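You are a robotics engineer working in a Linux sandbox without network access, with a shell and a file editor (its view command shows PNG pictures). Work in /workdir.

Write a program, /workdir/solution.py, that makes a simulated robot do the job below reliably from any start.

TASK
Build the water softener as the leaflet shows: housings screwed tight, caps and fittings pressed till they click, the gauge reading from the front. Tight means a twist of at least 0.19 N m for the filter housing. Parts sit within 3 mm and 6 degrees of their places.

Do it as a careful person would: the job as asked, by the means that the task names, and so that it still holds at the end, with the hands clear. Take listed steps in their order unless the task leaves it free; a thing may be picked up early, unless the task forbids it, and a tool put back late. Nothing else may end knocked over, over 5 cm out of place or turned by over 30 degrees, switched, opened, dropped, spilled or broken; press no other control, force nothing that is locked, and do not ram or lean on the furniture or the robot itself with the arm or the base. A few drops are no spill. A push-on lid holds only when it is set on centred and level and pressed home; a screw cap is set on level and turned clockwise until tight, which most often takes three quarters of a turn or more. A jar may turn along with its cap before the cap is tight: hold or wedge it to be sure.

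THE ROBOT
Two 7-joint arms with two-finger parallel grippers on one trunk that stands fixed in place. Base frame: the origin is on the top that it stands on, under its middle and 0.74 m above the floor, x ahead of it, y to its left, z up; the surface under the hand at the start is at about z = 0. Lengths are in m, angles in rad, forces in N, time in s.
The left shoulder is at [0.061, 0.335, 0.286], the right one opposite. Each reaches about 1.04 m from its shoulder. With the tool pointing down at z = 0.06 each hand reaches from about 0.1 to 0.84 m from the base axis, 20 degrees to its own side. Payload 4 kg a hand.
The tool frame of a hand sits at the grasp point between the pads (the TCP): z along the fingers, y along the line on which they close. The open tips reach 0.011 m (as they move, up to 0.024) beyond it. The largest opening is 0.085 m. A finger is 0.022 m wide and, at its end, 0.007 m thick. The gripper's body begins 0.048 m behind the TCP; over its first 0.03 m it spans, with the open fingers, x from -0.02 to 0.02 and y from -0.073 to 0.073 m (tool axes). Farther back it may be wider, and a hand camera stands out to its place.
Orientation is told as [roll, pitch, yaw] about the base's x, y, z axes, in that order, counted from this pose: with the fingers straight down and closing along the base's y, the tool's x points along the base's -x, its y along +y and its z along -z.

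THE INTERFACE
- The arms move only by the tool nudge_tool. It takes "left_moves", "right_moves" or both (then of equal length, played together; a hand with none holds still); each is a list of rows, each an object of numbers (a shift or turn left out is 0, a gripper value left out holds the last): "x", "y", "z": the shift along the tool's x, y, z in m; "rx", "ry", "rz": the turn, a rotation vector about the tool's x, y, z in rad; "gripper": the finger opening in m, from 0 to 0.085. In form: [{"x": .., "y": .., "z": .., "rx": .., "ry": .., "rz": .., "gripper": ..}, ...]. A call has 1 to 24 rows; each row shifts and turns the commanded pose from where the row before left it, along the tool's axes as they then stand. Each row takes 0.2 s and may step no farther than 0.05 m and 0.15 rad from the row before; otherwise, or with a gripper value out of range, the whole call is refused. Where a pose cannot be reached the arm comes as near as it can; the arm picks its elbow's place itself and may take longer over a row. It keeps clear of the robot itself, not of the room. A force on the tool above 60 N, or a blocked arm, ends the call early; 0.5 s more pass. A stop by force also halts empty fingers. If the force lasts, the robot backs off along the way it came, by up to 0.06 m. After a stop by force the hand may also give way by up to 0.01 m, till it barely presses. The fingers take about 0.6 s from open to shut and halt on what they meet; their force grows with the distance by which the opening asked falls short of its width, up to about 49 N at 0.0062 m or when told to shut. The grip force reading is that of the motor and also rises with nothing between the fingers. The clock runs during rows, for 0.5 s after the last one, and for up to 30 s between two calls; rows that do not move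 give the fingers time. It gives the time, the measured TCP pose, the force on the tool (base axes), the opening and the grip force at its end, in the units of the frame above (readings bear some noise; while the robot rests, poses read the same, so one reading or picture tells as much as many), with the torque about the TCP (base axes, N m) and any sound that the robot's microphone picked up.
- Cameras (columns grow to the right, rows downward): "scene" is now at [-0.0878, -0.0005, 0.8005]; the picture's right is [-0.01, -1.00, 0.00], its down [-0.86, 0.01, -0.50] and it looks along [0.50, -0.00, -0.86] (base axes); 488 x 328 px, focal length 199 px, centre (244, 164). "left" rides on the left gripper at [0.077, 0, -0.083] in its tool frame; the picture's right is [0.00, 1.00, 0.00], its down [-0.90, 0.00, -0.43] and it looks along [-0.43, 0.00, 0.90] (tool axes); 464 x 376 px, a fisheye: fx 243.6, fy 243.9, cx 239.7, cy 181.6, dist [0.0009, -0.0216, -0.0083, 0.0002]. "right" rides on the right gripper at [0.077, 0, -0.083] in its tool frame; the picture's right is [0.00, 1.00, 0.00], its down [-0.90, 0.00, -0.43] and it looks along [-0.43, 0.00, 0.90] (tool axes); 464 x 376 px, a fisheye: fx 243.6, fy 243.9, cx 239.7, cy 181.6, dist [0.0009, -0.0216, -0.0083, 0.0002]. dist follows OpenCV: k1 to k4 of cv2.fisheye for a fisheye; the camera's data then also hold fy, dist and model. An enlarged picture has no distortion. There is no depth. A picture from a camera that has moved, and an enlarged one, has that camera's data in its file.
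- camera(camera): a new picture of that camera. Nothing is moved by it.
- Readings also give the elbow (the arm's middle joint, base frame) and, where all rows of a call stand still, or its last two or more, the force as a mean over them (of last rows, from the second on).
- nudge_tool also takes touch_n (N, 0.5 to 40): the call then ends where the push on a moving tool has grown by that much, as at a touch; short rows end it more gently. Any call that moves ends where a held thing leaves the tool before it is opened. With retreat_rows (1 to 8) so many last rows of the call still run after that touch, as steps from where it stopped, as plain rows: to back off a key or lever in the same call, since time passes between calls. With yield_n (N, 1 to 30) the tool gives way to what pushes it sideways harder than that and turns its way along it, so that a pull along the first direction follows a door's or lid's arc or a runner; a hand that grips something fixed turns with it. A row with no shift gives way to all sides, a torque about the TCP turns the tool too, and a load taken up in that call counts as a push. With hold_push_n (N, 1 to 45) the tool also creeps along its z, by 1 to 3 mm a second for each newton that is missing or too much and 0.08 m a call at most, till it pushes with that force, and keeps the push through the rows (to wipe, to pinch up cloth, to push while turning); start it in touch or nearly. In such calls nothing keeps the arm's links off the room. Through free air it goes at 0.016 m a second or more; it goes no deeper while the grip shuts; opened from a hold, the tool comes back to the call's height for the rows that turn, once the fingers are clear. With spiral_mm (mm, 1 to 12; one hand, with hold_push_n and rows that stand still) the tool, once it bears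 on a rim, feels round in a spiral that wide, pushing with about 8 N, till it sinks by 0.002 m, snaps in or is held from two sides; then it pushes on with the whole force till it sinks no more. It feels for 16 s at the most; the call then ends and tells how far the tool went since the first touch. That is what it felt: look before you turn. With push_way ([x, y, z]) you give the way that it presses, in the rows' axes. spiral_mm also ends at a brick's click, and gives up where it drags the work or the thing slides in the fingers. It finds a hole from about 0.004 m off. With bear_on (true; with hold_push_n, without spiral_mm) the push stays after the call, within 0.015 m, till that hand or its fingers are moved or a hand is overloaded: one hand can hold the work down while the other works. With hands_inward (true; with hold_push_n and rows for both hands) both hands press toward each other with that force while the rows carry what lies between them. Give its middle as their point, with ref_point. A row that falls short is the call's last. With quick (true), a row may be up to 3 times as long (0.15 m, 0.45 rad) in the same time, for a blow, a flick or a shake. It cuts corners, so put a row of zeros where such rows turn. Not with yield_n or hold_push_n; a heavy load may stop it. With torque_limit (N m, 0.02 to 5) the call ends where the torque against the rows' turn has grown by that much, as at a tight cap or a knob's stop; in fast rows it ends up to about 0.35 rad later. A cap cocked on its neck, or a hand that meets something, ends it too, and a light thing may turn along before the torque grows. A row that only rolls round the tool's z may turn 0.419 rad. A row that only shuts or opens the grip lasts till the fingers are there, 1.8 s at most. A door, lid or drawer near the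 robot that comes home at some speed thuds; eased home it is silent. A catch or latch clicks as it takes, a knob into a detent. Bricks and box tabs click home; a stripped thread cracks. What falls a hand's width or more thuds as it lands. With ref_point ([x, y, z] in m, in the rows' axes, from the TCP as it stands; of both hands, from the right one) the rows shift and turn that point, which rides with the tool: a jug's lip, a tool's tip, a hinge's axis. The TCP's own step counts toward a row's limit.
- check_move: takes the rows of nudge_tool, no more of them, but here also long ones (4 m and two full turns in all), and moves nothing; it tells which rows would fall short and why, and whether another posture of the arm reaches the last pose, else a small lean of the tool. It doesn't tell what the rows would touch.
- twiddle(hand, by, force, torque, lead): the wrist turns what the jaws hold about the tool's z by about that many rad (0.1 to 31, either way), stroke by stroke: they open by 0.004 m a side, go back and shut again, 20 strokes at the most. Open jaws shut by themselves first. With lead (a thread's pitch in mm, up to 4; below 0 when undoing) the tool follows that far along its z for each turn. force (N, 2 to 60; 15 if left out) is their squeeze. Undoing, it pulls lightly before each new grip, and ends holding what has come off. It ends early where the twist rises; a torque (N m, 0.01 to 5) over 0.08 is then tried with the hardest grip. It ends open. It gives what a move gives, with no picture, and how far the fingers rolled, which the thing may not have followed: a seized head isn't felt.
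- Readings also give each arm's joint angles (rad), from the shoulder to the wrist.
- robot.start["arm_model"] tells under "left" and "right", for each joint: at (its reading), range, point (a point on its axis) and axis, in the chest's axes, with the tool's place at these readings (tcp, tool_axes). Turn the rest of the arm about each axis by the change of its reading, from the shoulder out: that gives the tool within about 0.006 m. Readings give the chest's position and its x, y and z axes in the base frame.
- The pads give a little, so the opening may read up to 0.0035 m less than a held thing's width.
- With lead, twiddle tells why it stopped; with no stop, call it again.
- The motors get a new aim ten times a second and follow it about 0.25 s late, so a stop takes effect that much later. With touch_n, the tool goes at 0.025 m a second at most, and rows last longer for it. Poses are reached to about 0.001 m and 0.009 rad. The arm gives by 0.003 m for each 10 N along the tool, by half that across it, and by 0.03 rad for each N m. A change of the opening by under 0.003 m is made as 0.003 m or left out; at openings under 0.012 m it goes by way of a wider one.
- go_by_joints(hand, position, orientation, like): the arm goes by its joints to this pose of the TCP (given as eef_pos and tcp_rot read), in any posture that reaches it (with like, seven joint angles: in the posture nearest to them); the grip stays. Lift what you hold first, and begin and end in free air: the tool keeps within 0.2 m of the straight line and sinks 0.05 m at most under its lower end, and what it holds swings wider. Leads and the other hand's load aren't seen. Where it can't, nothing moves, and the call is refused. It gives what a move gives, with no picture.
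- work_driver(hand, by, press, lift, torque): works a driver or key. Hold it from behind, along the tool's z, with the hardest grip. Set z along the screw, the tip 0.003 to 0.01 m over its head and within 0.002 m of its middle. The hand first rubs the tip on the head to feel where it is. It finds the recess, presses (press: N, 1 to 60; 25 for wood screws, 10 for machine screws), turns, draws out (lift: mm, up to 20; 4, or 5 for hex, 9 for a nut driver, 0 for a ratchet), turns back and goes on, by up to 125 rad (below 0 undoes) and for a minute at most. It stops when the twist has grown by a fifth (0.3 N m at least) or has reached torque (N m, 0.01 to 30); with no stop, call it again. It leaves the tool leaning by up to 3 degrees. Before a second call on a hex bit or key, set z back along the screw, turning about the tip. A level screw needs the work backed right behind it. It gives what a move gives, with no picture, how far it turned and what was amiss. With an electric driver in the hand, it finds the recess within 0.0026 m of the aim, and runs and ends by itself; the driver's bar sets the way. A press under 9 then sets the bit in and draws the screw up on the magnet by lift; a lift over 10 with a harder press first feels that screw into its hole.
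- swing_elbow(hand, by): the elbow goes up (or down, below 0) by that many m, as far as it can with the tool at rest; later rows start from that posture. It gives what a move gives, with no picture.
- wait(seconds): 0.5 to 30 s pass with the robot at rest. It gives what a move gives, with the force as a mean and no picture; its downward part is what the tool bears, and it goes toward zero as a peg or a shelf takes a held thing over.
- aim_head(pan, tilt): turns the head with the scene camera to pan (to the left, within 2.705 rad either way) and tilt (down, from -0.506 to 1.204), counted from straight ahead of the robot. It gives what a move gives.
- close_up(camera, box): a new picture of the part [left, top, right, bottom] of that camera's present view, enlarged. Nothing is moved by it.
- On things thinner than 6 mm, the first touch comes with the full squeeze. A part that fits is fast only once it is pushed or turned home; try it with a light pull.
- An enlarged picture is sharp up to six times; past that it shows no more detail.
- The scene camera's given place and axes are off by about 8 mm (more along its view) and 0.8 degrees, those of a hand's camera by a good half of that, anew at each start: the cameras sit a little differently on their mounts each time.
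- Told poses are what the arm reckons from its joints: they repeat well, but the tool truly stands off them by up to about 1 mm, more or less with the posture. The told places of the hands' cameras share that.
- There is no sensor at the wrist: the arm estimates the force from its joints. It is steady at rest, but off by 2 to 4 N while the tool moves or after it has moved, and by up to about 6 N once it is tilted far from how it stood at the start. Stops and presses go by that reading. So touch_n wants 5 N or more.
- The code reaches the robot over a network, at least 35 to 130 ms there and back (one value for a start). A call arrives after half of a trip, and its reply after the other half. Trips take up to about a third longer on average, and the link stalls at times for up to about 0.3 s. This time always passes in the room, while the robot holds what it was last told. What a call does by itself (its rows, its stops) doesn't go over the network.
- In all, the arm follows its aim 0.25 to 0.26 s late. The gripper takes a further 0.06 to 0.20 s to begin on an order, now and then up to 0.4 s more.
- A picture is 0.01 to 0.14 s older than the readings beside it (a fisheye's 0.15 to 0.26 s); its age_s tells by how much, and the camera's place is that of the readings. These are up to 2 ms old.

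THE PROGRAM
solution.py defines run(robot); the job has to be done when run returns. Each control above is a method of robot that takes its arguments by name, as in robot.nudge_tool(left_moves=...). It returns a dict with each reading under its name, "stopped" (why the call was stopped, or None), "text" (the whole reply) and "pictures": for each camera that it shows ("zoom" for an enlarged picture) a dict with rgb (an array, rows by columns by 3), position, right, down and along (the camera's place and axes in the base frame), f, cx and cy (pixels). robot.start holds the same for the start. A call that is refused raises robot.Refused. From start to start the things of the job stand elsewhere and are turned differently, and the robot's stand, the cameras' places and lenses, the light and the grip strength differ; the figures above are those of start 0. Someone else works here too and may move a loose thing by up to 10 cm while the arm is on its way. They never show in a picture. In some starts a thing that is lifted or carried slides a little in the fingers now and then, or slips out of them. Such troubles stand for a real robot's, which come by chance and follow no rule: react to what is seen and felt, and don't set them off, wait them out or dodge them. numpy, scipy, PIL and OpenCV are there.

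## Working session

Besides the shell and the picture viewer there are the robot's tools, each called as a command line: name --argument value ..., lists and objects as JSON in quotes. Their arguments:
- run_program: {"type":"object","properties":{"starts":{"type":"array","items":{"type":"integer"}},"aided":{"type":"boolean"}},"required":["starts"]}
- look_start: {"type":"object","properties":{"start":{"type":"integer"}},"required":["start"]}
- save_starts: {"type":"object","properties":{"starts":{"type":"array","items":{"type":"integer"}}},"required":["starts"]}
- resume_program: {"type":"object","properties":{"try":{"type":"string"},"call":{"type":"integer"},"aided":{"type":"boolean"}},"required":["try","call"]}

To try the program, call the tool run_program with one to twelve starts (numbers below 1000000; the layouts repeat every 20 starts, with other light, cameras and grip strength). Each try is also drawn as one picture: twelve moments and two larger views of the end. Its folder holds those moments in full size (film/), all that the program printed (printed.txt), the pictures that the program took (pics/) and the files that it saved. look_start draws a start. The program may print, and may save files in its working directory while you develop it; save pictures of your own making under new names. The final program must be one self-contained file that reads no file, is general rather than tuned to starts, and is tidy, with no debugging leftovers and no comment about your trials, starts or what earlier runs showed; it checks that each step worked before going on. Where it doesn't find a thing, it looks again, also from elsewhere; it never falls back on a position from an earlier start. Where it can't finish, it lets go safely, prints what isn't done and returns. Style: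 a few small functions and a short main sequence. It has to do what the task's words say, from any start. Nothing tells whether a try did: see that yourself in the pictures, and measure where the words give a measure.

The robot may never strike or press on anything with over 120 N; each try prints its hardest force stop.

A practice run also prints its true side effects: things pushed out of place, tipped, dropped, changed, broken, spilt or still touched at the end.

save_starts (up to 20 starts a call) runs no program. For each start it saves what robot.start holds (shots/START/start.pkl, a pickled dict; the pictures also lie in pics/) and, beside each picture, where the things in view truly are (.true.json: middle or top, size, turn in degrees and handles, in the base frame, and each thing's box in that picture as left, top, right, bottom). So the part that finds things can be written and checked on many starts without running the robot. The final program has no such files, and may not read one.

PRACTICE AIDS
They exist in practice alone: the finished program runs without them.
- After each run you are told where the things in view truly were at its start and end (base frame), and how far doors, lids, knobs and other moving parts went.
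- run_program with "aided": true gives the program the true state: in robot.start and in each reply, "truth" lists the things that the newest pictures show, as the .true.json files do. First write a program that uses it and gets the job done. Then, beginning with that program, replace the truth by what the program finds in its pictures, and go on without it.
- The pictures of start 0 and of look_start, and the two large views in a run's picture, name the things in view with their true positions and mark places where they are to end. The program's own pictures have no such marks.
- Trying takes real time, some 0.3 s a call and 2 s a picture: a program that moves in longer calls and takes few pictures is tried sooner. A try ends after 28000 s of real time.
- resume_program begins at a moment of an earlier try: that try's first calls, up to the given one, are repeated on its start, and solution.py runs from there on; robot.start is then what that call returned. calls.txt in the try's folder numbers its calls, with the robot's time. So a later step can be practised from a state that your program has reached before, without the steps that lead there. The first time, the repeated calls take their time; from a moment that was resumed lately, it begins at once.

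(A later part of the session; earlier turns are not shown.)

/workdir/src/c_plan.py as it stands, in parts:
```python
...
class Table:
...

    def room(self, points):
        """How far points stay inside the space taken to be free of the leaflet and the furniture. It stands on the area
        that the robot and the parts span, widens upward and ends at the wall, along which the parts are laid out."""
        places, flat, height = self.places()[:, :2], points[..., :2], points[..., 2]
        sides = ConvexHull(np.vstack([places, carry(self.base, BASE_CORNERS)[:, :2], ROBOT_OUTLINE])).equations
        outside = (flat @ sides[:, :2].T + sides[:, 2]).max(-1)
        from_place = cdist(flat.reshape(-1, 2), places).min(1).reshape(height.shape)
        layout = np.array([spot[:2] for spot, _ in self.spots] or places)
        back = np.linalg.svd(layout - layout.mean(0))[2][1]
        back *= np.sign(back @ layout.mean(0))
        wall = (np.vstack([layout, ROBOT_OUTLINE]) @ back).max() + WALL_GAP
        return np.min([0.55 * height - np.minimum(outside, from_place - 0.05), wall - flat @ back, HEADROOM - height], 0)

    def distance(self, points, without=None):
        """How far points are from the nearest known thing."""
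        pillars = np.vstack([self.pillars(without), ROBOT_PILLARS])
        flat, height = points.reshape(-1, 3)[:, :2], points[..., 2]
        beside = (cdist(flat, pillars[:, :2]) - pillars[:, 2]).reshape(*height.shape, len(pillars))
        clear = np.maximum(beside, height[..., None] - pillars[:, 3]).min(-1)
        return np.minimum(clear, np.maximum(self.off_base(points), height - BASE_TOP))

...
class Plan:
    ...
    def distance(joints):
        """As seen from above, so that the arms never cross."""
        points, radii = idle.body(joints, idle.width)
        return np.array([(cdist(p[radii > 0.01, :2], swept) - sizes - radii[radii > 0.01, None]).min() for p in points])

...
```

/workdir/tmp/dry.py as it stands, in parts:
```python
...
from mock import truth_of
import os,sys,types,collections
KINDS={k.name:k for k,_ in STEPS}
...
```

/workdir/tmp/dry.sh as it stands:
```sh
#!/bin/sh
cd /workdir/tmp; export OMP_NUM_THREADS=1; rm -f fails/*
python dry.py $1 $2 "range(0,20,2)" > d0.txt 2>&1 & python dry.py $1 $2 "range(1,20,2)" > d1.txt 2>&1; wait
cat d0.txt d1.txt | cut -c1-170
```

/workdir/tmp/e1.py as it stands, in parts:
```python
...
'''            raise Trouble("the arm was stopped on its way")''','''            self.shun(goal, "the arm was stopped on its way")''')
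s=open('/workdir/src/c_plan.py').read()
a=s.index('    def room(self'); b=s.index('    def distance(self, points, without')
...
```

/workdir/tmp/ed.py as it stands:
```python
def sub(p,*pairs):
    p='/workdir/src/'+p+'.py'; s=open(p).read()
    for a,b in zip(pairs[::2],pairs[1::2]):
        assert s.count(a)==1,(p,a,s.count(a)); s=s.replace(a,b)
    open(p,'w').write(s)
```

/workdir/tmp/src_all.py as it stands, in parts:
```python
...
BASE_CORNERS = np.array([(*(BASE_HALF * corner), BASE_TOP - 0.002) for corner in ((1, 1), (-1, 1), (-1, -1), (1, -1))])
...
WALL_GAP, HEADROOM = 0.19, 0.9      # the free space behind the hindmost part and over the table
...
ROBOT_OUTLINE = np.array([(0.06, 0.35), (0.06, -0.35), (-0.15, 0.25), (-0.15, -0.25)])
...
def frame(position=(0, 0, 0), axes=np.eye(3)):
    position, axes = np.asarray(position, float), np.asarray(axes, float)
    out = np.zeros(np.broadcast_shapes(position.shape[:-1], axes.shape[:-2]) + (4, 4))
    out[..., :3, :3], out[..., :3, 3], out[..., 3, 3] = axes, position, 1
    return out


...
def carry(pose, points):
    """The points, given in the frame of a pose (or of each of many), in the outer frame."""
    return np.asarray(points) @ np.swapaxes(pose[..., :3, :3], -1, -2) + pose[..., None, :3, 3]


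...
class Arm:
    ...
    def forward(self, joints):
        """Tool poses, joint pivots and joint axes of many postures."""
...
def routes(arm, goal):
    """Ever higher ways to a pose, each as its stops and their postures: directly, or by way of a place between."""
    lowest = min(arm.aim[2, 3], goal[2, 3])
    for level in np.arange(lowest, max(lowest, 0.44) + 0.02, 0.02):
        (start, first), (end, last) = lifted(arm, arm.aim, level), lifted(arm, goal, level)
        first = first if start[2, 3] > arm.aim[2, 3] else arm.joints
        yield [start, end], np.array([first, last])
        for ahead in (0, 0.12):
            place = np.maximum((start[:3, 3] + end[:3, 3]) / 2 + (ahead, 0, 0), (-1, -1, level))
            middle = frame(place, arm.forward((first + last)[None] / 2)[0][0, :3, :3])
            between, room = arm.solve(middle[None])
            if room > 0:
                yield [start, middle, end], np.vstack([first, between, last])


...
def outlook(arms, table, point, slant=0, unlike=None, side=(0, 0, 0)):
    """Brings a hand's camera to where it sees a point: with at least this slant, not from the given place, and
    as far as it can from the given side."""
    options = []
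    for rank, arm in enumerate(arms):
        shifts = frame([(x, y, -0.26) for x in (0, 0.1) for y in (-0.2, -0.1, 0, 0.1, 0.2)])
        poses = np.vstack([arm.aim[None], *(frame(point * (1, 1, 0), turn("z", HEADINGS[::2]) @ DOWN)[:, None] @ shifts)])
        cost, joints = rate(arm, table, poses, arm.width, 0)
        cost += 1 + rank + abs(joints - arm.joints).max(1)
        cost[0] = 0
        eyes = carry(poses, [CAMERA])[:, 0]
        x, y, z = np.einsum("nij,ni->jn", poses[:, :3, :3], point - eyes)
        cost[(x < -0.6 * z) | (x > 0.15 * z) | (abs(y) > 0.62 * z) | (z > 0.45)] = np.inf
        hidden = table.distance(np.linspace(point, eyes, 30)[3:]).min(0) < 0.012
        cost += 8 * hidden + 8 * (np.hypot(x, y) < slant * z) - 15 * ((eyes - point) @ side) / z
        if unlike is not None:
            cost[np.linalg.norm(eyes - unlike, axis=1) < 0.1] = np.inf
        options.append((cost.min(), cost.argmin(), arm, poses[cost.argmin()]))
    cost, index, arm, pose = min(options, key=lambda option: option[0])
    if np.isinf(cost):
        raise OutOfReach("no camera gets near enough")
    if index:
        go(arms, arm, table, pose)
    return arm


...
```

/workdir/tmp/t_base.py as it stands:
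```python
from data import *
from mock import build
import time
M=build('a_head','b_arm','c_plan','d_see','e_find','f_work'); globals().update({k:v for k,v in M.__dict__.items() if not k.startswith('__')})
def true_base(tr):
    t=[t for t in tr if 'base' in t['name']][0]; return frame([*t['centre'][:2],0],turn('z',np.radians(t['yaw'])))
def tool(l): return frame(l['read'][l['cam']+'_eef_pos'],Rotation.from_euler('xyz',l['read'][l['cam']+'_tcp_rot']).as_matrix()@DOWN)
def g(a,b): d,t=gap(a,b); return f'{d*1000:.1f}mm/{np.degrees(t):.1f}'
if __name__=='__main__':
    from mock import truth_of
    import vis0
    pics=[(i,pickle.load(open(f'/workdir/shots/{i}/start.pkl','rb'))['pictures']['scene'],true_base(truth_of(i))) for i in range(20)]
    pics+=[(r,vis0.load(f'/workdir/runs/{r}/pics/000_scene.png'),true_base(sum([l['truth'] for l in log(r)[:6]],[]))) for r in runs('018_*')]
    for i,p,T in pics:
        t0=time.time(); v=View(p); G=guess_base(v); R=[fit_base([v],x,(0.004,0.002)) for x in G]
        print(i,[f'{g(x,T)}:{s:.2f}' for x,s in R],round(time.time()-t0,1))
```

```bash
cd /workdir/tmp && python - <<'EOF'
from ed import sub
sub('c_plan','''        for ahead in (0, 0.12):
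            place = np.maximum((start[:3, 3] + end[:3, 3]) / 2 + (ahead, 0, 0), (-1, -1, level))
            middle = frame(place, arm.forward((first + last)[None] / 2)[0][0, :3, :3])
''','''        place, axes = (start[:2, 3] + end[:2, 3]) / 2, arm.forward((first + last)[None] / 2)[0][0, :3, :3]
        for aside in (0, (0.12, 0), 0.4 * (arm.shoulder[:2] - place)):
            middle = frame((*(place + aside), level), axes)
''')
sub('e_find','''        cost += 1 + rank + abs(joints - arm.joints).max(1)
''','''        cost += 1 + rank + abs(joints - arm.joints).max(1) + 40 * np.maximum(0.13 - poses[:, 0, 3], 0)
''')
EOF
sed -i 's/^import os,sys,/import warnings; warnings.simplefilter("ignore")\nimport os,sys,/' dry.py; ./dry.sh 0.7 2
```

```text
0 t 1087 swings 144 cpu 22 leaf 0.011 wall 0.081 arm 0.052 thing 0.013 drops 11 
2 t 1061 swings 143 cpu 22 leaf 0.002 wall 0.099 arm 0.074 thing 0.012 drops 11 
4 t 933 swings 122 cpu 16 leaf 0.028 wall 0.064 arm 0.09 thing 0.014 drops 9 
6 t 1476 swings 221 cpu 47 leaf 0.033 wall 0.075 arm 0.037 thing -0.02 drops 15 {'no hand gets a': 12, 'there is no fr': 10} 
     FAIL ('filter housi', 'no hand gets', [0.384, 0.179, 0.033], np.float64(1.6), 0.246)
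8 t 980 swings 136 cpu 24 leaf -0.018 wall 0.063 arm 0.065 thing 0.014 drops 11 
10 t 937 swings 127 cpu 18 leaf 0.011 wall 0.088 arm 0.082 thing 0.002 drops 9 
12 t 1270 swings 182 cpu 29 leaf 0.017 wall 0.059 arm 0.007 thing 0.009 drops 9 
14 t 1086 swings 161 cpu 22 leaf -0.008 wall 0.093 arm 0.051 thing 0.013 drops 13 
16 t 1182 swings 168 cpu 21 leaf -0.001 wall 0.065 arm 0.064 thing 0.007 drops 13 
18 t 1220 swings 170 cpu 50 leaf 0.007 wall 0.058 arm 0.074 thing 0.004 drops 13 {'no hand gets a': 12} 
     FAIL ('pressure gau', 'no hand gets', [-0.044, 0.014, 0.05], np.float64(1.6), -0.052)
1 t 1210 swings 167 cpu 25 leaf -0.028 wall 0.076 arm 0.102 thing 0.012 drops 12 
3 t 1025 swings 137 cpu 22 leaf 0.003 wall 0.052 arm 0.063 thing 0.01 drops 9 
5 t 1117 swings 154 cpu 25 leaf 0.016 wall 0.055 arm 0.05 thing 0.01 drops 13 
7 t 992 swings 136 cpu 18 leaf 0.052 wall 0.055 arm 0.086 thing 0.013 drops 10 
9 t 1019 swings 144 cpu 16 leaf -0.013 wall 0.066 arm 0.065 thing 0.014 drops 9 
11 t 1207 swings 171 cpu 37 leaf 0.004 wall 0.053 arm 0.069 thing -0.007 drops 15 {'no hand gets a': 12} 
     FAIL ('cartridge ca', 'no hand gets', [-0.046, 0.01, 0.046], np.float64(1.6), -0.056)
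13 t 1118 swings 165 cpu 23 leaf 0.027 wall 0.07 arm 0.098 thing 0.014 drops 12 
15 t 1252 swings 170 cpu 37 leaf 0.026 wall 0.062 arm 0.043 thing 0.004 drops 10 
17 t 947 swings 141 cpu 15 leaf 0.032 wall 0.065 arm 0.097 thing 0.012 drops 8 
19 t 1231 swings 177 cpu 31 leaf -0.049 wall 0.066 arm 0.045 thing 0.004 drops 12 
```

```bash
cd /workdir/tmp && python - <<'EOF'
s=open('/workdir/src/c_plan.py').read()
a=s.index('    def room(self'); b=s.index('    def distance(self, points, without')
s=s[:a]+'''    def room(self, points):
        """How far points stay inside the space taken to be free. It stands on the area that the robot and the parts span
        and widens upward. It ends at the wall, along which the trays stand, and at the leaflet, which leans there between them."""
        places, flat, height = self.places()[:, :2], points[..., :2], points[..., 2]
        sides = ConvexHull(np.vstack([places, carry(self.base, BASE_CORNERS)[:, :2], ROBOT_OUTLINE])).equations
        outside = (flat @ sides[:, :2].T + sides[:, 2]).max(-1) - 0.04 - 0.06 * bool(self.spots)
        layout = np.array([spot[:2] for spot, _ in self.spots] or places)
        along, back = np.linalg.svd(layout - layout.mean(0))[2]
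        back *= np.sign(back @ layout.mean(0))
        behind = flat @ back - (np.vstack([layout, ROBOT_OUTLINE]) @ back).max()
        leaflet = np.maximum(0.03 + 0.55 * height - behind, 0.06 - abs((flat @ along)[..., None] - layout @ along).min(-1))
        return np.min([0.55 * height - outside, WALL_GAP - behind, leaflet, HEADROOM - height], 0)

'''+s[b:]
open('/workdir/src/c_plan.py','w').write(s)
EOF
./dry.sh 0.7 2
```

```text
0 t 1052 swings 142 cpu 20 leaf 0.006 wall 0.081 arm 0.053 thing 0.004 drops 11 
2 t 1030 swings 137 cpu 17 leaf 0.002 wall 0.087 arm 0.08 thing 0.012 drops 11 
4 t 923 swings 121 cpu 15 leaf 0.021 wall 0.064 arm 0.09 thing 0.014 drops 9 
6 t 1396 swings 214 cpu 32 leaf 0.022 wall 0.063 arm 0.035 thing 0.01 drops 15 {'no hand gets a': 12, 'there is no fr': 6} 
     FAIL ('filter housi', 'no hand gets', [0.384, 0.179, 0.033], np.float64(1.6), 0.246)
8 t 1022 swings 146 cpu 18 leaf -0.018 wall 0.063 arm 0.084 thing 0.014 drops 11 
10 t 931 swings 127 cpu 15 leaf -0.006 wall 0.088 arm 0.082 thing 0.011 drops 9 
12 t 1286 swings 187 cpu 21 leaf 0.017 wall 0.057 arm 0.031 thing 0.009 drops 9 
14 t 1074 swings 158 cpu 16 leaf -0.011 wall 0.093 arm 0.086 thing 0.013 drops 13 
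16 t 1154 swings 164 cpu 15 leaf -0.001 wall 0.06 arm 0.064 thing 0.007 drops 13 
18 t 1190 swings 165 cpu 36 leaf 0.007 wall 0.058 arm 0.074 thing 0.004 drops 13 {'no hand gets a': 12} 
     FAIL ('pressure gau', 'no hand gets', [-0.044, 0.014, 0.05], np.float64(1.6), -0.052)
1 t 1174 swings 163 cpu 20 leaf -0.028 wall 0.076 arm 0.108 thing 0.012 drops 12 
3 t 1049 swings 143 cpu 17 leaf 0.013 wall 0.038 arm 0.07 thing 0.01 drops 9 
5 t 1115 swings 156 cpu 21 leaf 0.013 wall 0.055 arm 0.079 thing 0.01 drops 13 
7 t 965 swings 131 cpu 15 leaf 0.04 wall 0.063 arm 0.104 thing 0.013 drops 10 
9 t 1037 swings 153 cpu 15 leaf -0.01 wall 0.072 arm 0.068 thing 0.014 drops 9 
11 t 1200 swings 178 cpu 30 leaf 0.001 wall 0.044 arm 0.069 thing 0.014 drops 15 {'no hand gets a': 12} 
     FAIL ('cartridge ca', 'no hand gets', [-0.046, 0.01, 0.046], np.float64(1.6), -0.056)
13 t 1149 swings 175 cpu 18 leaf 0.016 wall 0.092 arm 0.088 thing 0.014 drops 12 
15 t 1202 swings 165 cpu 23 leaf 0.008 wall 0.062 arm 0.054 thing 0.008 drops 10 
17 t 926 swings 140 cpu 11 leaf 0.003 wall 0.074 arm 0.095 thing 0.013 drops 8 
19 t 1228 swings 180 cpu 19 leaf 0.002 wall 0.067 arm 0.059 thing 0.003 drops 12 
```

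```bash
cd /workdir/tmp && export OMP_NUM_THREADS=1; (V=1 python dry.py 0.7 2 "[1,8]" > d0.txt 2>&1 & V=1 python dry.py 0.7 2 "[14,6]" > d1.txt 2>&1; wait); cat d0.txt d1.txt | grep -E "leaf -|^[0-9]" | cut -c1-170; grep -n "leaf" /workdir/tmp/*.py | grep -v -E "dry.py|src_all|mock.py" | head -5
```

```text
    right nudge<slide<rise<pick<bring<fit_part arm 0.376 thing 1.000 leaf -0.028 [[0.44, 0.01, 0.04], [0.44, 0.01, 0.07]] other [0.25 0.57 0.3 ] at [ 0.42  0.01 -0.  ]
    right nudge<slide<travel<set_down<bring<fit_part arm 0.365 thing 1.000 leaf -0.013 [[0.44, 0.01, 0.07], [0.44, 0.01, 0.17]] other [0.25 0.57 0.3 ] at [0.42 0.01 0.03]
    left nudge<slide<<lambda><set_down<bring<fit_part arm 0.411 thing 1.000 leaf -0.003 [[0.42, -0.16, 0.12], [0.42, -0.16, 0.1]] other [ 0.16 -0.53  0.3 ] at [ 0.52 -0.0
    left nudge<grip<release<set_down<bring<fit_part arm 0.439 thing 1.000 leaf -0.003 [[0.42, -0.16, 0.1], [0.42, -0.16, 0.1]] other [ 0.16 -0.53  0.3 ] at [ 0.4  -0.13  
    left nudge<slide<rise<set_down<bring<fit_part arm 0.413 thing 1.000 leaf -0.003 [[0.42, -0.16, 0.1], [0.42, -0.16, 0.15]] other [ 0.16 -0.53  0.3 ] at [ 0.39 -0.14  0
1 t 1174 swings 163 cpu 15 leaf -0.028 wall 0.076 arm 0.108 thing 0.012 drops 12 
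    right nudge<slide<rise<pick<bring<fit_part arm 0.437 thing 1.000 leaf -0.018 [[0.43, -0.05, 0.04], [0.43, -0.05, 0.07]] other [0.44 0.65 0.3 ] at [ 0.41 -0.01  0.07]
    right nudge<slide<travel<set_down<bring<fit_part arm 0.432 thing 1.000 leaf -0.003 [[0.43, -0.05, 0.07], [0.43, -0.05, 0.11]] other [0.44 0.65 0.3 ] at [ 0.42 -0.02  
8 t 1022 swings 146 cpu 16 leaf -0.018 wall 0.063 arm 0.084 thing 0.014 drops 11 
    right nudge<slide<approach<pick<bring<fit_part arm 0.474 thing 1.000 leaf -0.011 [[0.51, -0.06, 0.05], [0.51, -0.06, 0.02]] other [0.17 0.39 0.44] at [ 0.53 -0.05  0.
    right nudge<grip<pick<bring<fit_part<job arm 0.476 thing 1.000 leaf -0.005 [[0.51, -0.06, 0.02], [0.51, -0.06, 0.02]] other [0.17 0.39 0.44] at [ 0.52 -0.05  0.  ]
    right nudge<slide<rise<pick<bring<fit_part arm 0.474 thing 1.000 leaf -0.005 [[0.51, -0.06, 0.02], [0.51, -0.06, 0.05]] other [0.17 0.39 0.44] at [ 0.46 -0.07  0.09]
14 t 1074 swings 158 cpu 17 leaf -0.011 wall 0.093 arm 0.086 thing 0.013 drops 13 
6 t 1396 swings 214 cpu 25 leaf 0.022 wall 0.063 arm 0.035 thing 0.01 drops 15 {'no hand gets a': 12, 'there is no fr': 6} 
/workdir/tmp/e1.py:25:        """How far points stay inside the space taken to be free of the leaflet and the furniture. It stands on the area
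/workdir/tmp/t_moved.py:7:            if 'base' in n or 'tray' in n or 'leaflet' in n or 'gauge' in n or 'knob' in n:
```

```bash
cd /workdir && ls && cat build.sh && wc -l src/*.py && cat tmp/res.sh
```

```text
__pycache__
build.sh
kin0.py
lib0.py
mont.py
pics
runs
shots
solution.py
src
src_024
src_027
start0
tmp
vis0.py
#!/bin/sh
cd /workdir; cat src/a_head.py src/b_arm.py src/c_plan.py src/d_see.py src/e_find.py src/f_work.py $([ "$1" = final ] || echo src/z_dev.py) > solution.py; python -m pyflakes solution.py 2>/dev/null; python -m py_compile solution.py
  160 src/a_head.py
  158 src/b_arm.py
  293 src/c_plan.py
  279 src/d_see.py
  169 src/e_find.py
  347 src/f_work.py
   33 src/x_drop.py
   16 src/x_probe.py
   55 src/x_survey.py
   86 src/z_dev.py
 1596 total
#!/bin/sh
# res.sh run : results and troubles per start
for d in /workdir/runs/$1_*; do echo "${d##*/}: $(grep -E '^(PRINT|RESULT|real)' $d/trace.txt | sed -e 's/^PRINT //' -e 's/sealing //;s/ cartridge//;s/cartridge //;s/filter //;s/ nipple//;s/blending //;s/pressure //' -e 's/it is no longer where it was/gone/;s/it needs another grasp/regrasp/;s/the fingers did not close on it/noclose/;s/the hand did not get round it/blocked/;s/it slipped out of the fingers/SLIP/;s/The water softener is built./BUILT/;s/^RESULT \(.*\)/[\1]/;s/\.[0-9]*//g' | uniq -c | sed 's/^ *1 //;s/^ *//' | tr '\n' ';')"; done
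```

```bash
cd /workdir && cat src/a_head.py src/b_arm.py
```

```text
"""Builds the water softener of the leaflet with two arms and their cameras.

Lengths are in metres. A part's frame stands in the middle of its foot, with z up its axis. The base's frame stands on
the table under its middle, with x to the right and y to the back as seen from its front.
"""
from collections import Counter, namedtuple
from contextlib import suppress
from dataclasses import dataclass, replace
from itertools import product

import cv2
import numpy as np
from scipy.ndimage import map_coordinates
from scipy.optimize import least_squares
from scipy.spatial import ConvexHull
from scipy.spatial.distance import cdist
from scipy.spatial.transform import Rotation


# A colour is log(red / green) + j log(green / blue), or for the greys the log of their brightness against the ground.
RED, ORANGE, YELLOW, BRASS, GREEN, BLUE = 1 + 0.07j, 0.6 + 0.6j, 0.17 + 0.8j, 0.2 + 0.55j, -0.55 + 0.45j, -0.38 - 0.52j
COLLAR, NEEDLE, WHITE, GREY, BLACK = 0.6 * BLUE, 0.6 * RED, 0.6, -0.35, -0.8


# An upright cylinder. Of one with a wall, which is the band round a clear tube, only the near side shows. One with a
# face shows only from above (1) or from below (-1). The weight tells how much its outline counts.
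Drum = namedtuple("Drum", "bottom top radius x y wall face weight", defaults=(0, 0, 0, 0, 1))


@dataclass(frozen=True)
class Kind:
    name: str
    body: tuple             # drums
    looks: tuple            # pairs of a colour (None: any) and the drum that shows it
    low: float              # height of the fingertips over the foot in a grasp
    squeeze: float          # how far the opening asked falls short of the width
    joint: str              # "rest", "click" or "screw"
    entry: float            # how far above its seat the foot first meets what it goes on
    sure: float             # the least match in an enlarged picture
    hole: float = 0         # radius of the hole that tells its foot from its top

    @property
    def radius(self):
        return self.body[0].radius

    @property
    def height(self):
        return self.body[-1].top

    @property
    def mark(self):
        """The height of the middle of what shows best."""
        return self.height / 2 if self.hole else (self.looks[0][1].bottom + self.looks[0][1].top) / 2


def cartridge(name, colour):
    side, share = Drum(0.0015, 0.0651, 0.0174), 0.3 if colour == WHITE else 0.7        # a white side is grey in the shade
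    looks = ((colour, side._replace(weight=share)), (None, side._replace(weight=1 - share)),
             (WHITE if colour == WHITE else None, Drum(0.0651, 0.0651, 0.0174, face=1)), (None, Drum(0.0665, 0.0735, 0.0058, face=1, weight=2)),
             (None, Drum(0, 0, 0.0174, face=-1)), (None, Drum(0, 0, 0.0062, face=-1, weight=1.5)))
    return Kind(f"{name} cartridge", (Drum(0, 0.066, 0.0175), Drum(0.066, 0.073, 0.0058)), looks, 0.04, 0.007, "rest", 0.031, 0.4)


def nipple(name, colour):
    looks = (colour, Drum(0.0004, 0.0247, 0.0082)), (colour, Drum(0.0247, 0.0425, 0.0061))
    return Kind(f"{name} nipple", (Drum(0, 0.024, 0.0085), Drum(0.024, 0.043, 0.007)), looks, 0.015, 0.01, "click", 0.009, 0.35)


RING = Kind("sealing ring", (Drum(0, 0.009, 0.016),), ((RED, Drum(0.0006, 0.0087, 0.016)),), 0.0015, 0.004, "rest", 0.04, 0.55)
SEDIMENT, RESIN, CARBON = cartridge("sediment", WHITE), cartridge("resin", ORANGE), cartridge("carbon", BLACK)
CAP = Kind("cartridge cap", (Drum(0, 0.014, 0.012),), ((YELLOW, Drum(0.0006, 0.0124, 0.012)),), 0.004, 0.01, "click", 0.007, 0.55, 0.0058)
HOUSING = Kind("filter housing", (Drum(0, 0.111, 0.029),),
               ((COLLAR, Drum(0.002, 0.014, 0.029, wall=0.0015)), (None, Drum(0.014, 0.111, 0.028, weight=0.5))),
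               0.085, 0.007, "screw", 0.1, 0.37)
INLET, OUTLET = nipple("inlet", BLUE), nipple("outlet", GREEN)
KNOB = Kind("blending knob", (Drum(0, 0.02, 0.013),), ((BLACK, Drum(0.0006, 0.0187, 0.013)),), 0.006, 0.01, "click", 0.009, 0.55, 0.004)
GAUGE = Kind("pressure gauge", (Drum(0, 0.022, 0.016),),
             ((WHITE, Drum(0.022, 0.022, 0.0136, face=1, weight=2)), (None, Drum(0, 0, 0.0058, face=-1, weight=2)),
              (None, Drum(0, 0.021, 0.016, weight=0.5))), 0.006, 0.01, "click", 0.009, 0.4)

BASE_HALF, BASE_TOP = np.array([0.138, 0.066]), 0.034
POSTS = [(x, 0.028) for x in (-0.09, 0, 0.09)]
FITTINGS = {INLET: (-0.115, -0.043, 0.0125), OUTLET: (0.115, -0.043, 0.0125),
            KNOB: (0.04, -0.043, 0.0035), GAUGE: (-0.04, -0.043, 0.0055)}       # x, y and radius of socket or pin
FITTING_TOP = 0.043
STEPS = ([(RING, (*post, 0.046)) for post in POSTS]
         + [(kind, (*post, 0.055)) for kind, post in zip((SEDIMENT, RESIN, CARBON), POSTS)]
         + [(CAP, (*post, 0.121)) for post in POSTS]
         + [(HOUSING, (*post, 0.035)) for post in POSTS]
         + [(kind, (x, y, BASE_TOP)) for kind, (x, y, _) in FITTINGS.items()])

BASE_CORNERS = np.array([(*(BASE_HALF * corner), BASE_TOP - 0.002) for corner in ((1, 1), (-1, 1), (-1, -1), (1, -1))])
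FLOORS = (0, 0.004)         # the table and a tray

EAST, NORTH = np.eye(6)[:2]
DOWN = np.diag([-1.0, 1.0, -1.0])
HEADINGS, LYING = np.arange(24) * np.pi / 12, np.pi / 2
HOVER = 0.07
WALL_GAP, HEADROOM = 0.19, 0.9      # the free space behind the hindmost part and over the table
CAMERA = np.array([0.077, 0, -0.083])       # in the tool frame
ROBOT_PILLARS = np.array([(0, 0, 0.05, 0.09), (0.045, 0, 0.033, 0.09), (0, 0, 0.03, 0.9), (-0.08, 0, 0.06, 0.9),
                          (0.06, 0.33, 0.058, 0.36), (0.06, -0.33, 0.058, 0.36)])      # x, y, radius, top
ROBOT_OUTLINE = np.array([(0.06, 0.35), (0.06, -0.35), (-0.15, 0.25), (-0.15, -0.25)])


class Trouble(Exception):
    """An attempt at a step has to be given up."""


class OutOfReach(Trouble):
    """No hand gets to where it is wanted."""


# ---------------------------------------------------------------- geometry

def frame(position=(0, 0, 0), axes=np.eye(3)):
    position, axes = np.asarray(position, float), np.asarray(axes, float)
    out = np.zeros(np.broadcast_shapes(position.shape[:-1], axes.shape[:-2]) + (4, 4))
    out[..., :3, :3], out[..., :3, 3], out[..., 3, 3] = axes, position, 1
    return out


def turn(axis, angle):
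    vector = np.asarray(angle, float)[..., None] * (np.eye(3)["xyz".index(axis)] if isinstance(axis, str) else axis)
    return Rotation.from_rotvec(vector.reshape(-1, 3)).as_matrix().reshape(vector.shape[:-1] + (3, 3))


def spin(angle):
    return frame(axes=turn("z", angle))


def raised(pose, by):
    return frame((0, 0, by)) @ pose


def carry(pose, points):
    """The points, given in the frame of a pose (or of each of many), in the outer frame."""
    return np.asarray(points) @ np.swapaxes(pose[..., :3, :3], -1, -2) + pose[..., None, :3, 3]


def gap(a, b):
    """Distance and angle between two poses."""
    return np.linalg.norm(a[:3, 3] - b[:3, 3]), Rotation.from_matrix(a[:3, :3].T @ b[:3, :3]).magnitude()


def fingertip(width):
    """How far the fingertips reach beyond the TCP at this opening."""
    return 0.024 - 0.0572 * (1 - np.sqrt(1 - ((width / 2 - 0.006) / 0.0572) ** 2))


def hand_spheres(width):
    """Fingers, gripper, camera and wrist as rows of x, y, z, radius in the tool frame."""
    tip, half = fingertip(width), width / 2
    side = [(x, half + y, tip - z, 0) for x in (-0.011, 0, 0.011) for y in (0, 0.008) for z in (0, 0.018)]
    side += [(0, half + 0.008, tip - 0.036, 0.014), (0, half + 0.017, tip - 0.053, 0.016), (0, 0.05, -0.068, 0.023),
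             (0, 0.018, -0.085, 0.037), (0.078, 0.025, -0.1, 0.022), (0.055, 0.028, -0.165, 0.026)]
    middle = [(0.078, 0, -0.095, 0.022), (0.05, 0, -0.12, 0.025)] + [(0, 0, z, 0.046) for z in (-0.135, -0.19, -0.25, -0.31)]
    return np.vstack([side, np.array(side) * (1, -1, 1, 1), middle])


# ---------------------------------------------------------------- arms

class Arm:
    """One arm: its kinematics, its last readings and its plain moves."""

    def __init__(self, robot, side):
        self.robot, self.side = robot, side
        model, chest = robot.start["arm_model"][side], np.array(robot.start["chest position"])
        self.at, self.limits = np.array(model["at"]), np.array(model["range"])
        self.pivots, self.axes = model["point"] + chest, [a / np.linalg.norm(a) for a in np.array(model["axis"])]
        self.tool = frame(model["tcp"] + chest, np.transpose(model["tool_axes"]))
        self.upright, pivots, axes = (x[0] for x in self.forward(np.zeros((1, 7))))
        self.shoulder = np.r_[pivots[0, :2], pivots[1, 2]]
        self.lengths = np.diff(np.r_[pivots[1::2, 2], self.upright[2, 3]])
        self.sense = np.round(axes[:, 1] + axes[:, 2])
        self.held = None                        # the thing in the hand and its pose in the tool frame
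        self.clicked = False
        self.shunned = []                       # poses that did not work
        self.other = None
        self.keep(robot.start)
        self.aim = self.pose                    # the commanded pose
        self.lens, self.mount = View(robot.start["pictures"][side]), np.eye(4)
        self.camera = np.linalg.inv(self.pose) @ self.lens.pose

    def keep(self, reply):
        self.pose = frame(reply[f"{self.side}_eef_pos"], Rotation.from_euler("xyz", reply[f"{self.side}_tcp_rot"]).as_matrix() @ DOWN)
        self.joints, self.width = np.array(reply[f"{self.side}_joint angles"]), reply[f"{self.side}_gripper_width"]
        self.squeeze = reply[f"{self.side}_grip_force"]
        self.clicked |= "snap" in str(reply.get("heard"))
        if self.held and "left the tool" in str(reply.get("stopped")):
            self.aim = self.pose
            raise Trouble("it slipped out of the fingers")
        return reply

    def shun(self, pose, why):
        self.shunned.append(pose)
        raise OutOfReach(why)

    def forward(self, joints):
        """Tool poses, joint pivots and joint axes of many postures."""
        link, pivots, axes = frame(np.zeros((len(joints), 3))), [], []
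        for angle, pivot, axis in zip((joints - self.at).T, self.pivots, self.axes):
            pivots.append(link[:, :3, :3] @ pivot + link[:, :3, 3])
            axes.append(link[:, :3, :3] @ axis)
            rotation = turn(axis, angle)
            link = link @ frame(pivot - rotation @ pivot, rotation)
        return link @ self.tool, np.stack(pivots, 1), np.stack(axes, 1)

    def solve(self, poses):
        """Elbow-up postures for many poses, and each one's least room to a joint's end (below 0: out of reach)."""
        upper, fore, hand = self.lengths
        x, y, z = (poses[:, :3, 3] - hand * poses[:, :3, 2] - self.shoulder).T
        elbow = np.arccos(np.clip((x * x + y * y + z * z - upper ** 2 - fore ** 2) / (2 * upper * fore), -1, 1))
        swing = np.arctan2(y, x)
        lift = np.arctan2(np.hypot(x, y), z) - np.arctan2(fore * np.sin(elbow), upper + fore * np.cos(elbow))
        m = (turn("z", swing) @ turn("y", lift + elbow)).transpose(0, 2, 1) @ poses[:, :3, :3] @ self.upright[:3, :3].T
        flip = np.where(m[:, 0, 2] < -abs(m[:, 1, 2]), -1, 1)
        wrist = (np.arctan2(flip * m[:, 1, 2], flip * m[:, 0, 2]), flip * np.arccos(np.clip(m[:, 2, 2], -1, 1)),
                 np.arctan2(flip * m[:, 2, 1], -flip * m[:, 2, 0]))
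        joints = np.column_stack([swing, lift, 0 * x, elbow, *wrist]) * self.sense
        room = np.minimum(joints - self.limits[:, 0], self.limits[:, 1] - joints) - (0, 0, 0, 0, 0.1, 0, 0.15)
        return joints, np.minimum(room.min(1), elbow - 0.3)

    def body(self, joints, width, load=None):
        """Spheres that cover the hand, its load and the arm's links in many postures: middles and radii."""
        poses, pivots, _ = self.forward(joints)
        spheres = hand_spheres(width) if load is None else np.vstack([hand_spheres(width), load])
        links = np.stack([pivots[:, 3] + t * (pivots[:, 5] - pivots[:, 3]) for t in (0, 0.25, 0.5, 0.75)]
                         + [(pivots[:, 3] * 2 + pivots[:, 1]) / 3], 1)
        return np.concatenate([carry(poses, spheres[:, :3]), links], 1), np.r_[spheres[:, 3], [0.052] * 5]

    def rows(self, goal, step, start=None):
        """The rows of a straight line from the commanded pose."""
        start = self.aim if start is None else start
        shift, twist = goal[:3, 3] - start[:3, 3], Rotation.from_matrix(start[:3, :3].T @ goal[:3, :3]).as_rotvec()
        count = int(max(np.linalg.norm(shift) / step, np.linalg.norm(twist) / 0.14)) + 1
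        axes = start[:3, :3] @ turn(twist, np.arange(count) / count)
        return [dict(zip(("x", "y", "z", "rx", "ry", "rz"), np.r_[shift @ a, twist] / count)) for a in axes]

    def nudge(self, rows, **options):
        return self.keep(self.robot.nudge_tool(**{f"{self.side}_moves": rows}, **options))

    def slide(self, goal, step=0.04, rest=0, **options):
        """Goes straight to a pose and rests there for some rows; tells whether nothing stopped it."""
        rows = self.rows(goal, step) + [{}] * rest
        for first in range(0, len(rows), 24):
            reply = self.nudge(rows[first:first + 24], **options)
            if reply["stopped"] or any("out of reach" in key for key in reply):
                self.aim = self.pose
                return False
        self.aim = goal
        return True

    def swing(self, goal, joints):
        """Goes to a pose by the joints; tells whether the robot found a way."""
        orientation = Rotation.from_matrix(goal[:3, :3] @ DOWN).as_euler("xyz")
        try:
            reply = self.keep(self.robot.go_by_joints(hand=self.side, position=goal[:3, 3].tolist(),
                                                      orientation=orientation.tolist(), like=joints.tolist()))
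        except self.robot.Refused:
            return False
        self.aim = self.pose if reply["stopped"] else goal
        if reply["stopped"]:
            self.shun(goal, "the arm was stopped on its way")
        return True

    def rise(self, by):
        self.slide(raised(self.aim, by), 0.02)

    def lower(self, goal):
        """Goes slowly to a pose; tells whether it touched something first."""
        return not self.slide(goal, 0.0025, rest=1, touch_n=8)

    def grip(self, width):
        self.nudge([{"gripper": float(np.clip(width, 0, 0.085))}])

    def holds(self, width):
        return -0.0036 < self.width - width < 0.0011 and self.squeeze > 6

    def push(self, force, shift=(0, 0, 0), **options):
        """Pushes straight down with this force, after a sideways shift; gives the force on the tool."""
        rows = self.rows(frame(shift) @ self.aim, 0.01) + [{}] * 6
        reply = self.nudge(rows, hold_push_n=force, push_way=(-self.pose[2, :3]).tolist(), **options)
        self.aim = self.pose
        return np.array(reply[f"{self.side}_ft_force"])

    def press(self, extra=0):
        """Presses ever harder till it clicks, taking back what the arm bends sideways under the load; then eases off."""
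        shifts = [np.zeros(3)]
        for force in (20, 35, 45, 45):
            if not self.clicked:
                shifts.append(self.push(force, shifts[-1]) * (0.0003, 0.0003, 0))
        if extra and not self.clicked:
            self.nudge(self.rows(raised(self.aim, -0.012), 0.001), touch_n=extra)
        self.push(2, -np.sum(shifts[:-1], 0) + np.zeros(3))

    def look(self, point=None, span=0):
        """The view of the hand's camera at rest: all of it, or enlarged to this span round a point."""
        self.keep(self.robot.wait(seconds=0.5))
        self.aim, self.lens.pose = self.pose, self.pose @ self.mount @ self.camera
        correction = self.pose @ self.mount @ np.linalg.inv(self.pose)
        if point is None:
            return View(self.robot.camera(camera=self.side)["pictures"][self.side], correction)
        half = np.clip(span / 2 * self.lens.picture["f"] / np.linalg.norm(point - self.lens.eye), 39, 150)
        middle = np.clip(self.lens.project(point), half, np.array(self.lens.logs.shape[1::-1]) - half)
        box = [int(side) for side in (*(middle - half), *(middle + half))]
        return View(self.robot.close_up(camera=self.side, box=box)["pictures"]["zoom"], correction)

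    def load(self):
        """Spheres that cover the held thing, in the tool frame."""
        if self.held is None:
            return None
        thing, pose = self.held
        ring = thing.kind.radius * np.column_stack([np.cos(HEADINGS[::3]), np.sin(HEADINGS[::3]), np.zeros(8)])
        points = np.vstack([ring + (0, 0, z) for z in np.linspace(0, thing.kind.height, 3)] + [np.zeros(3)])
        return np.column_stack([carry(pose, points), np.zeros(len(points))])
```

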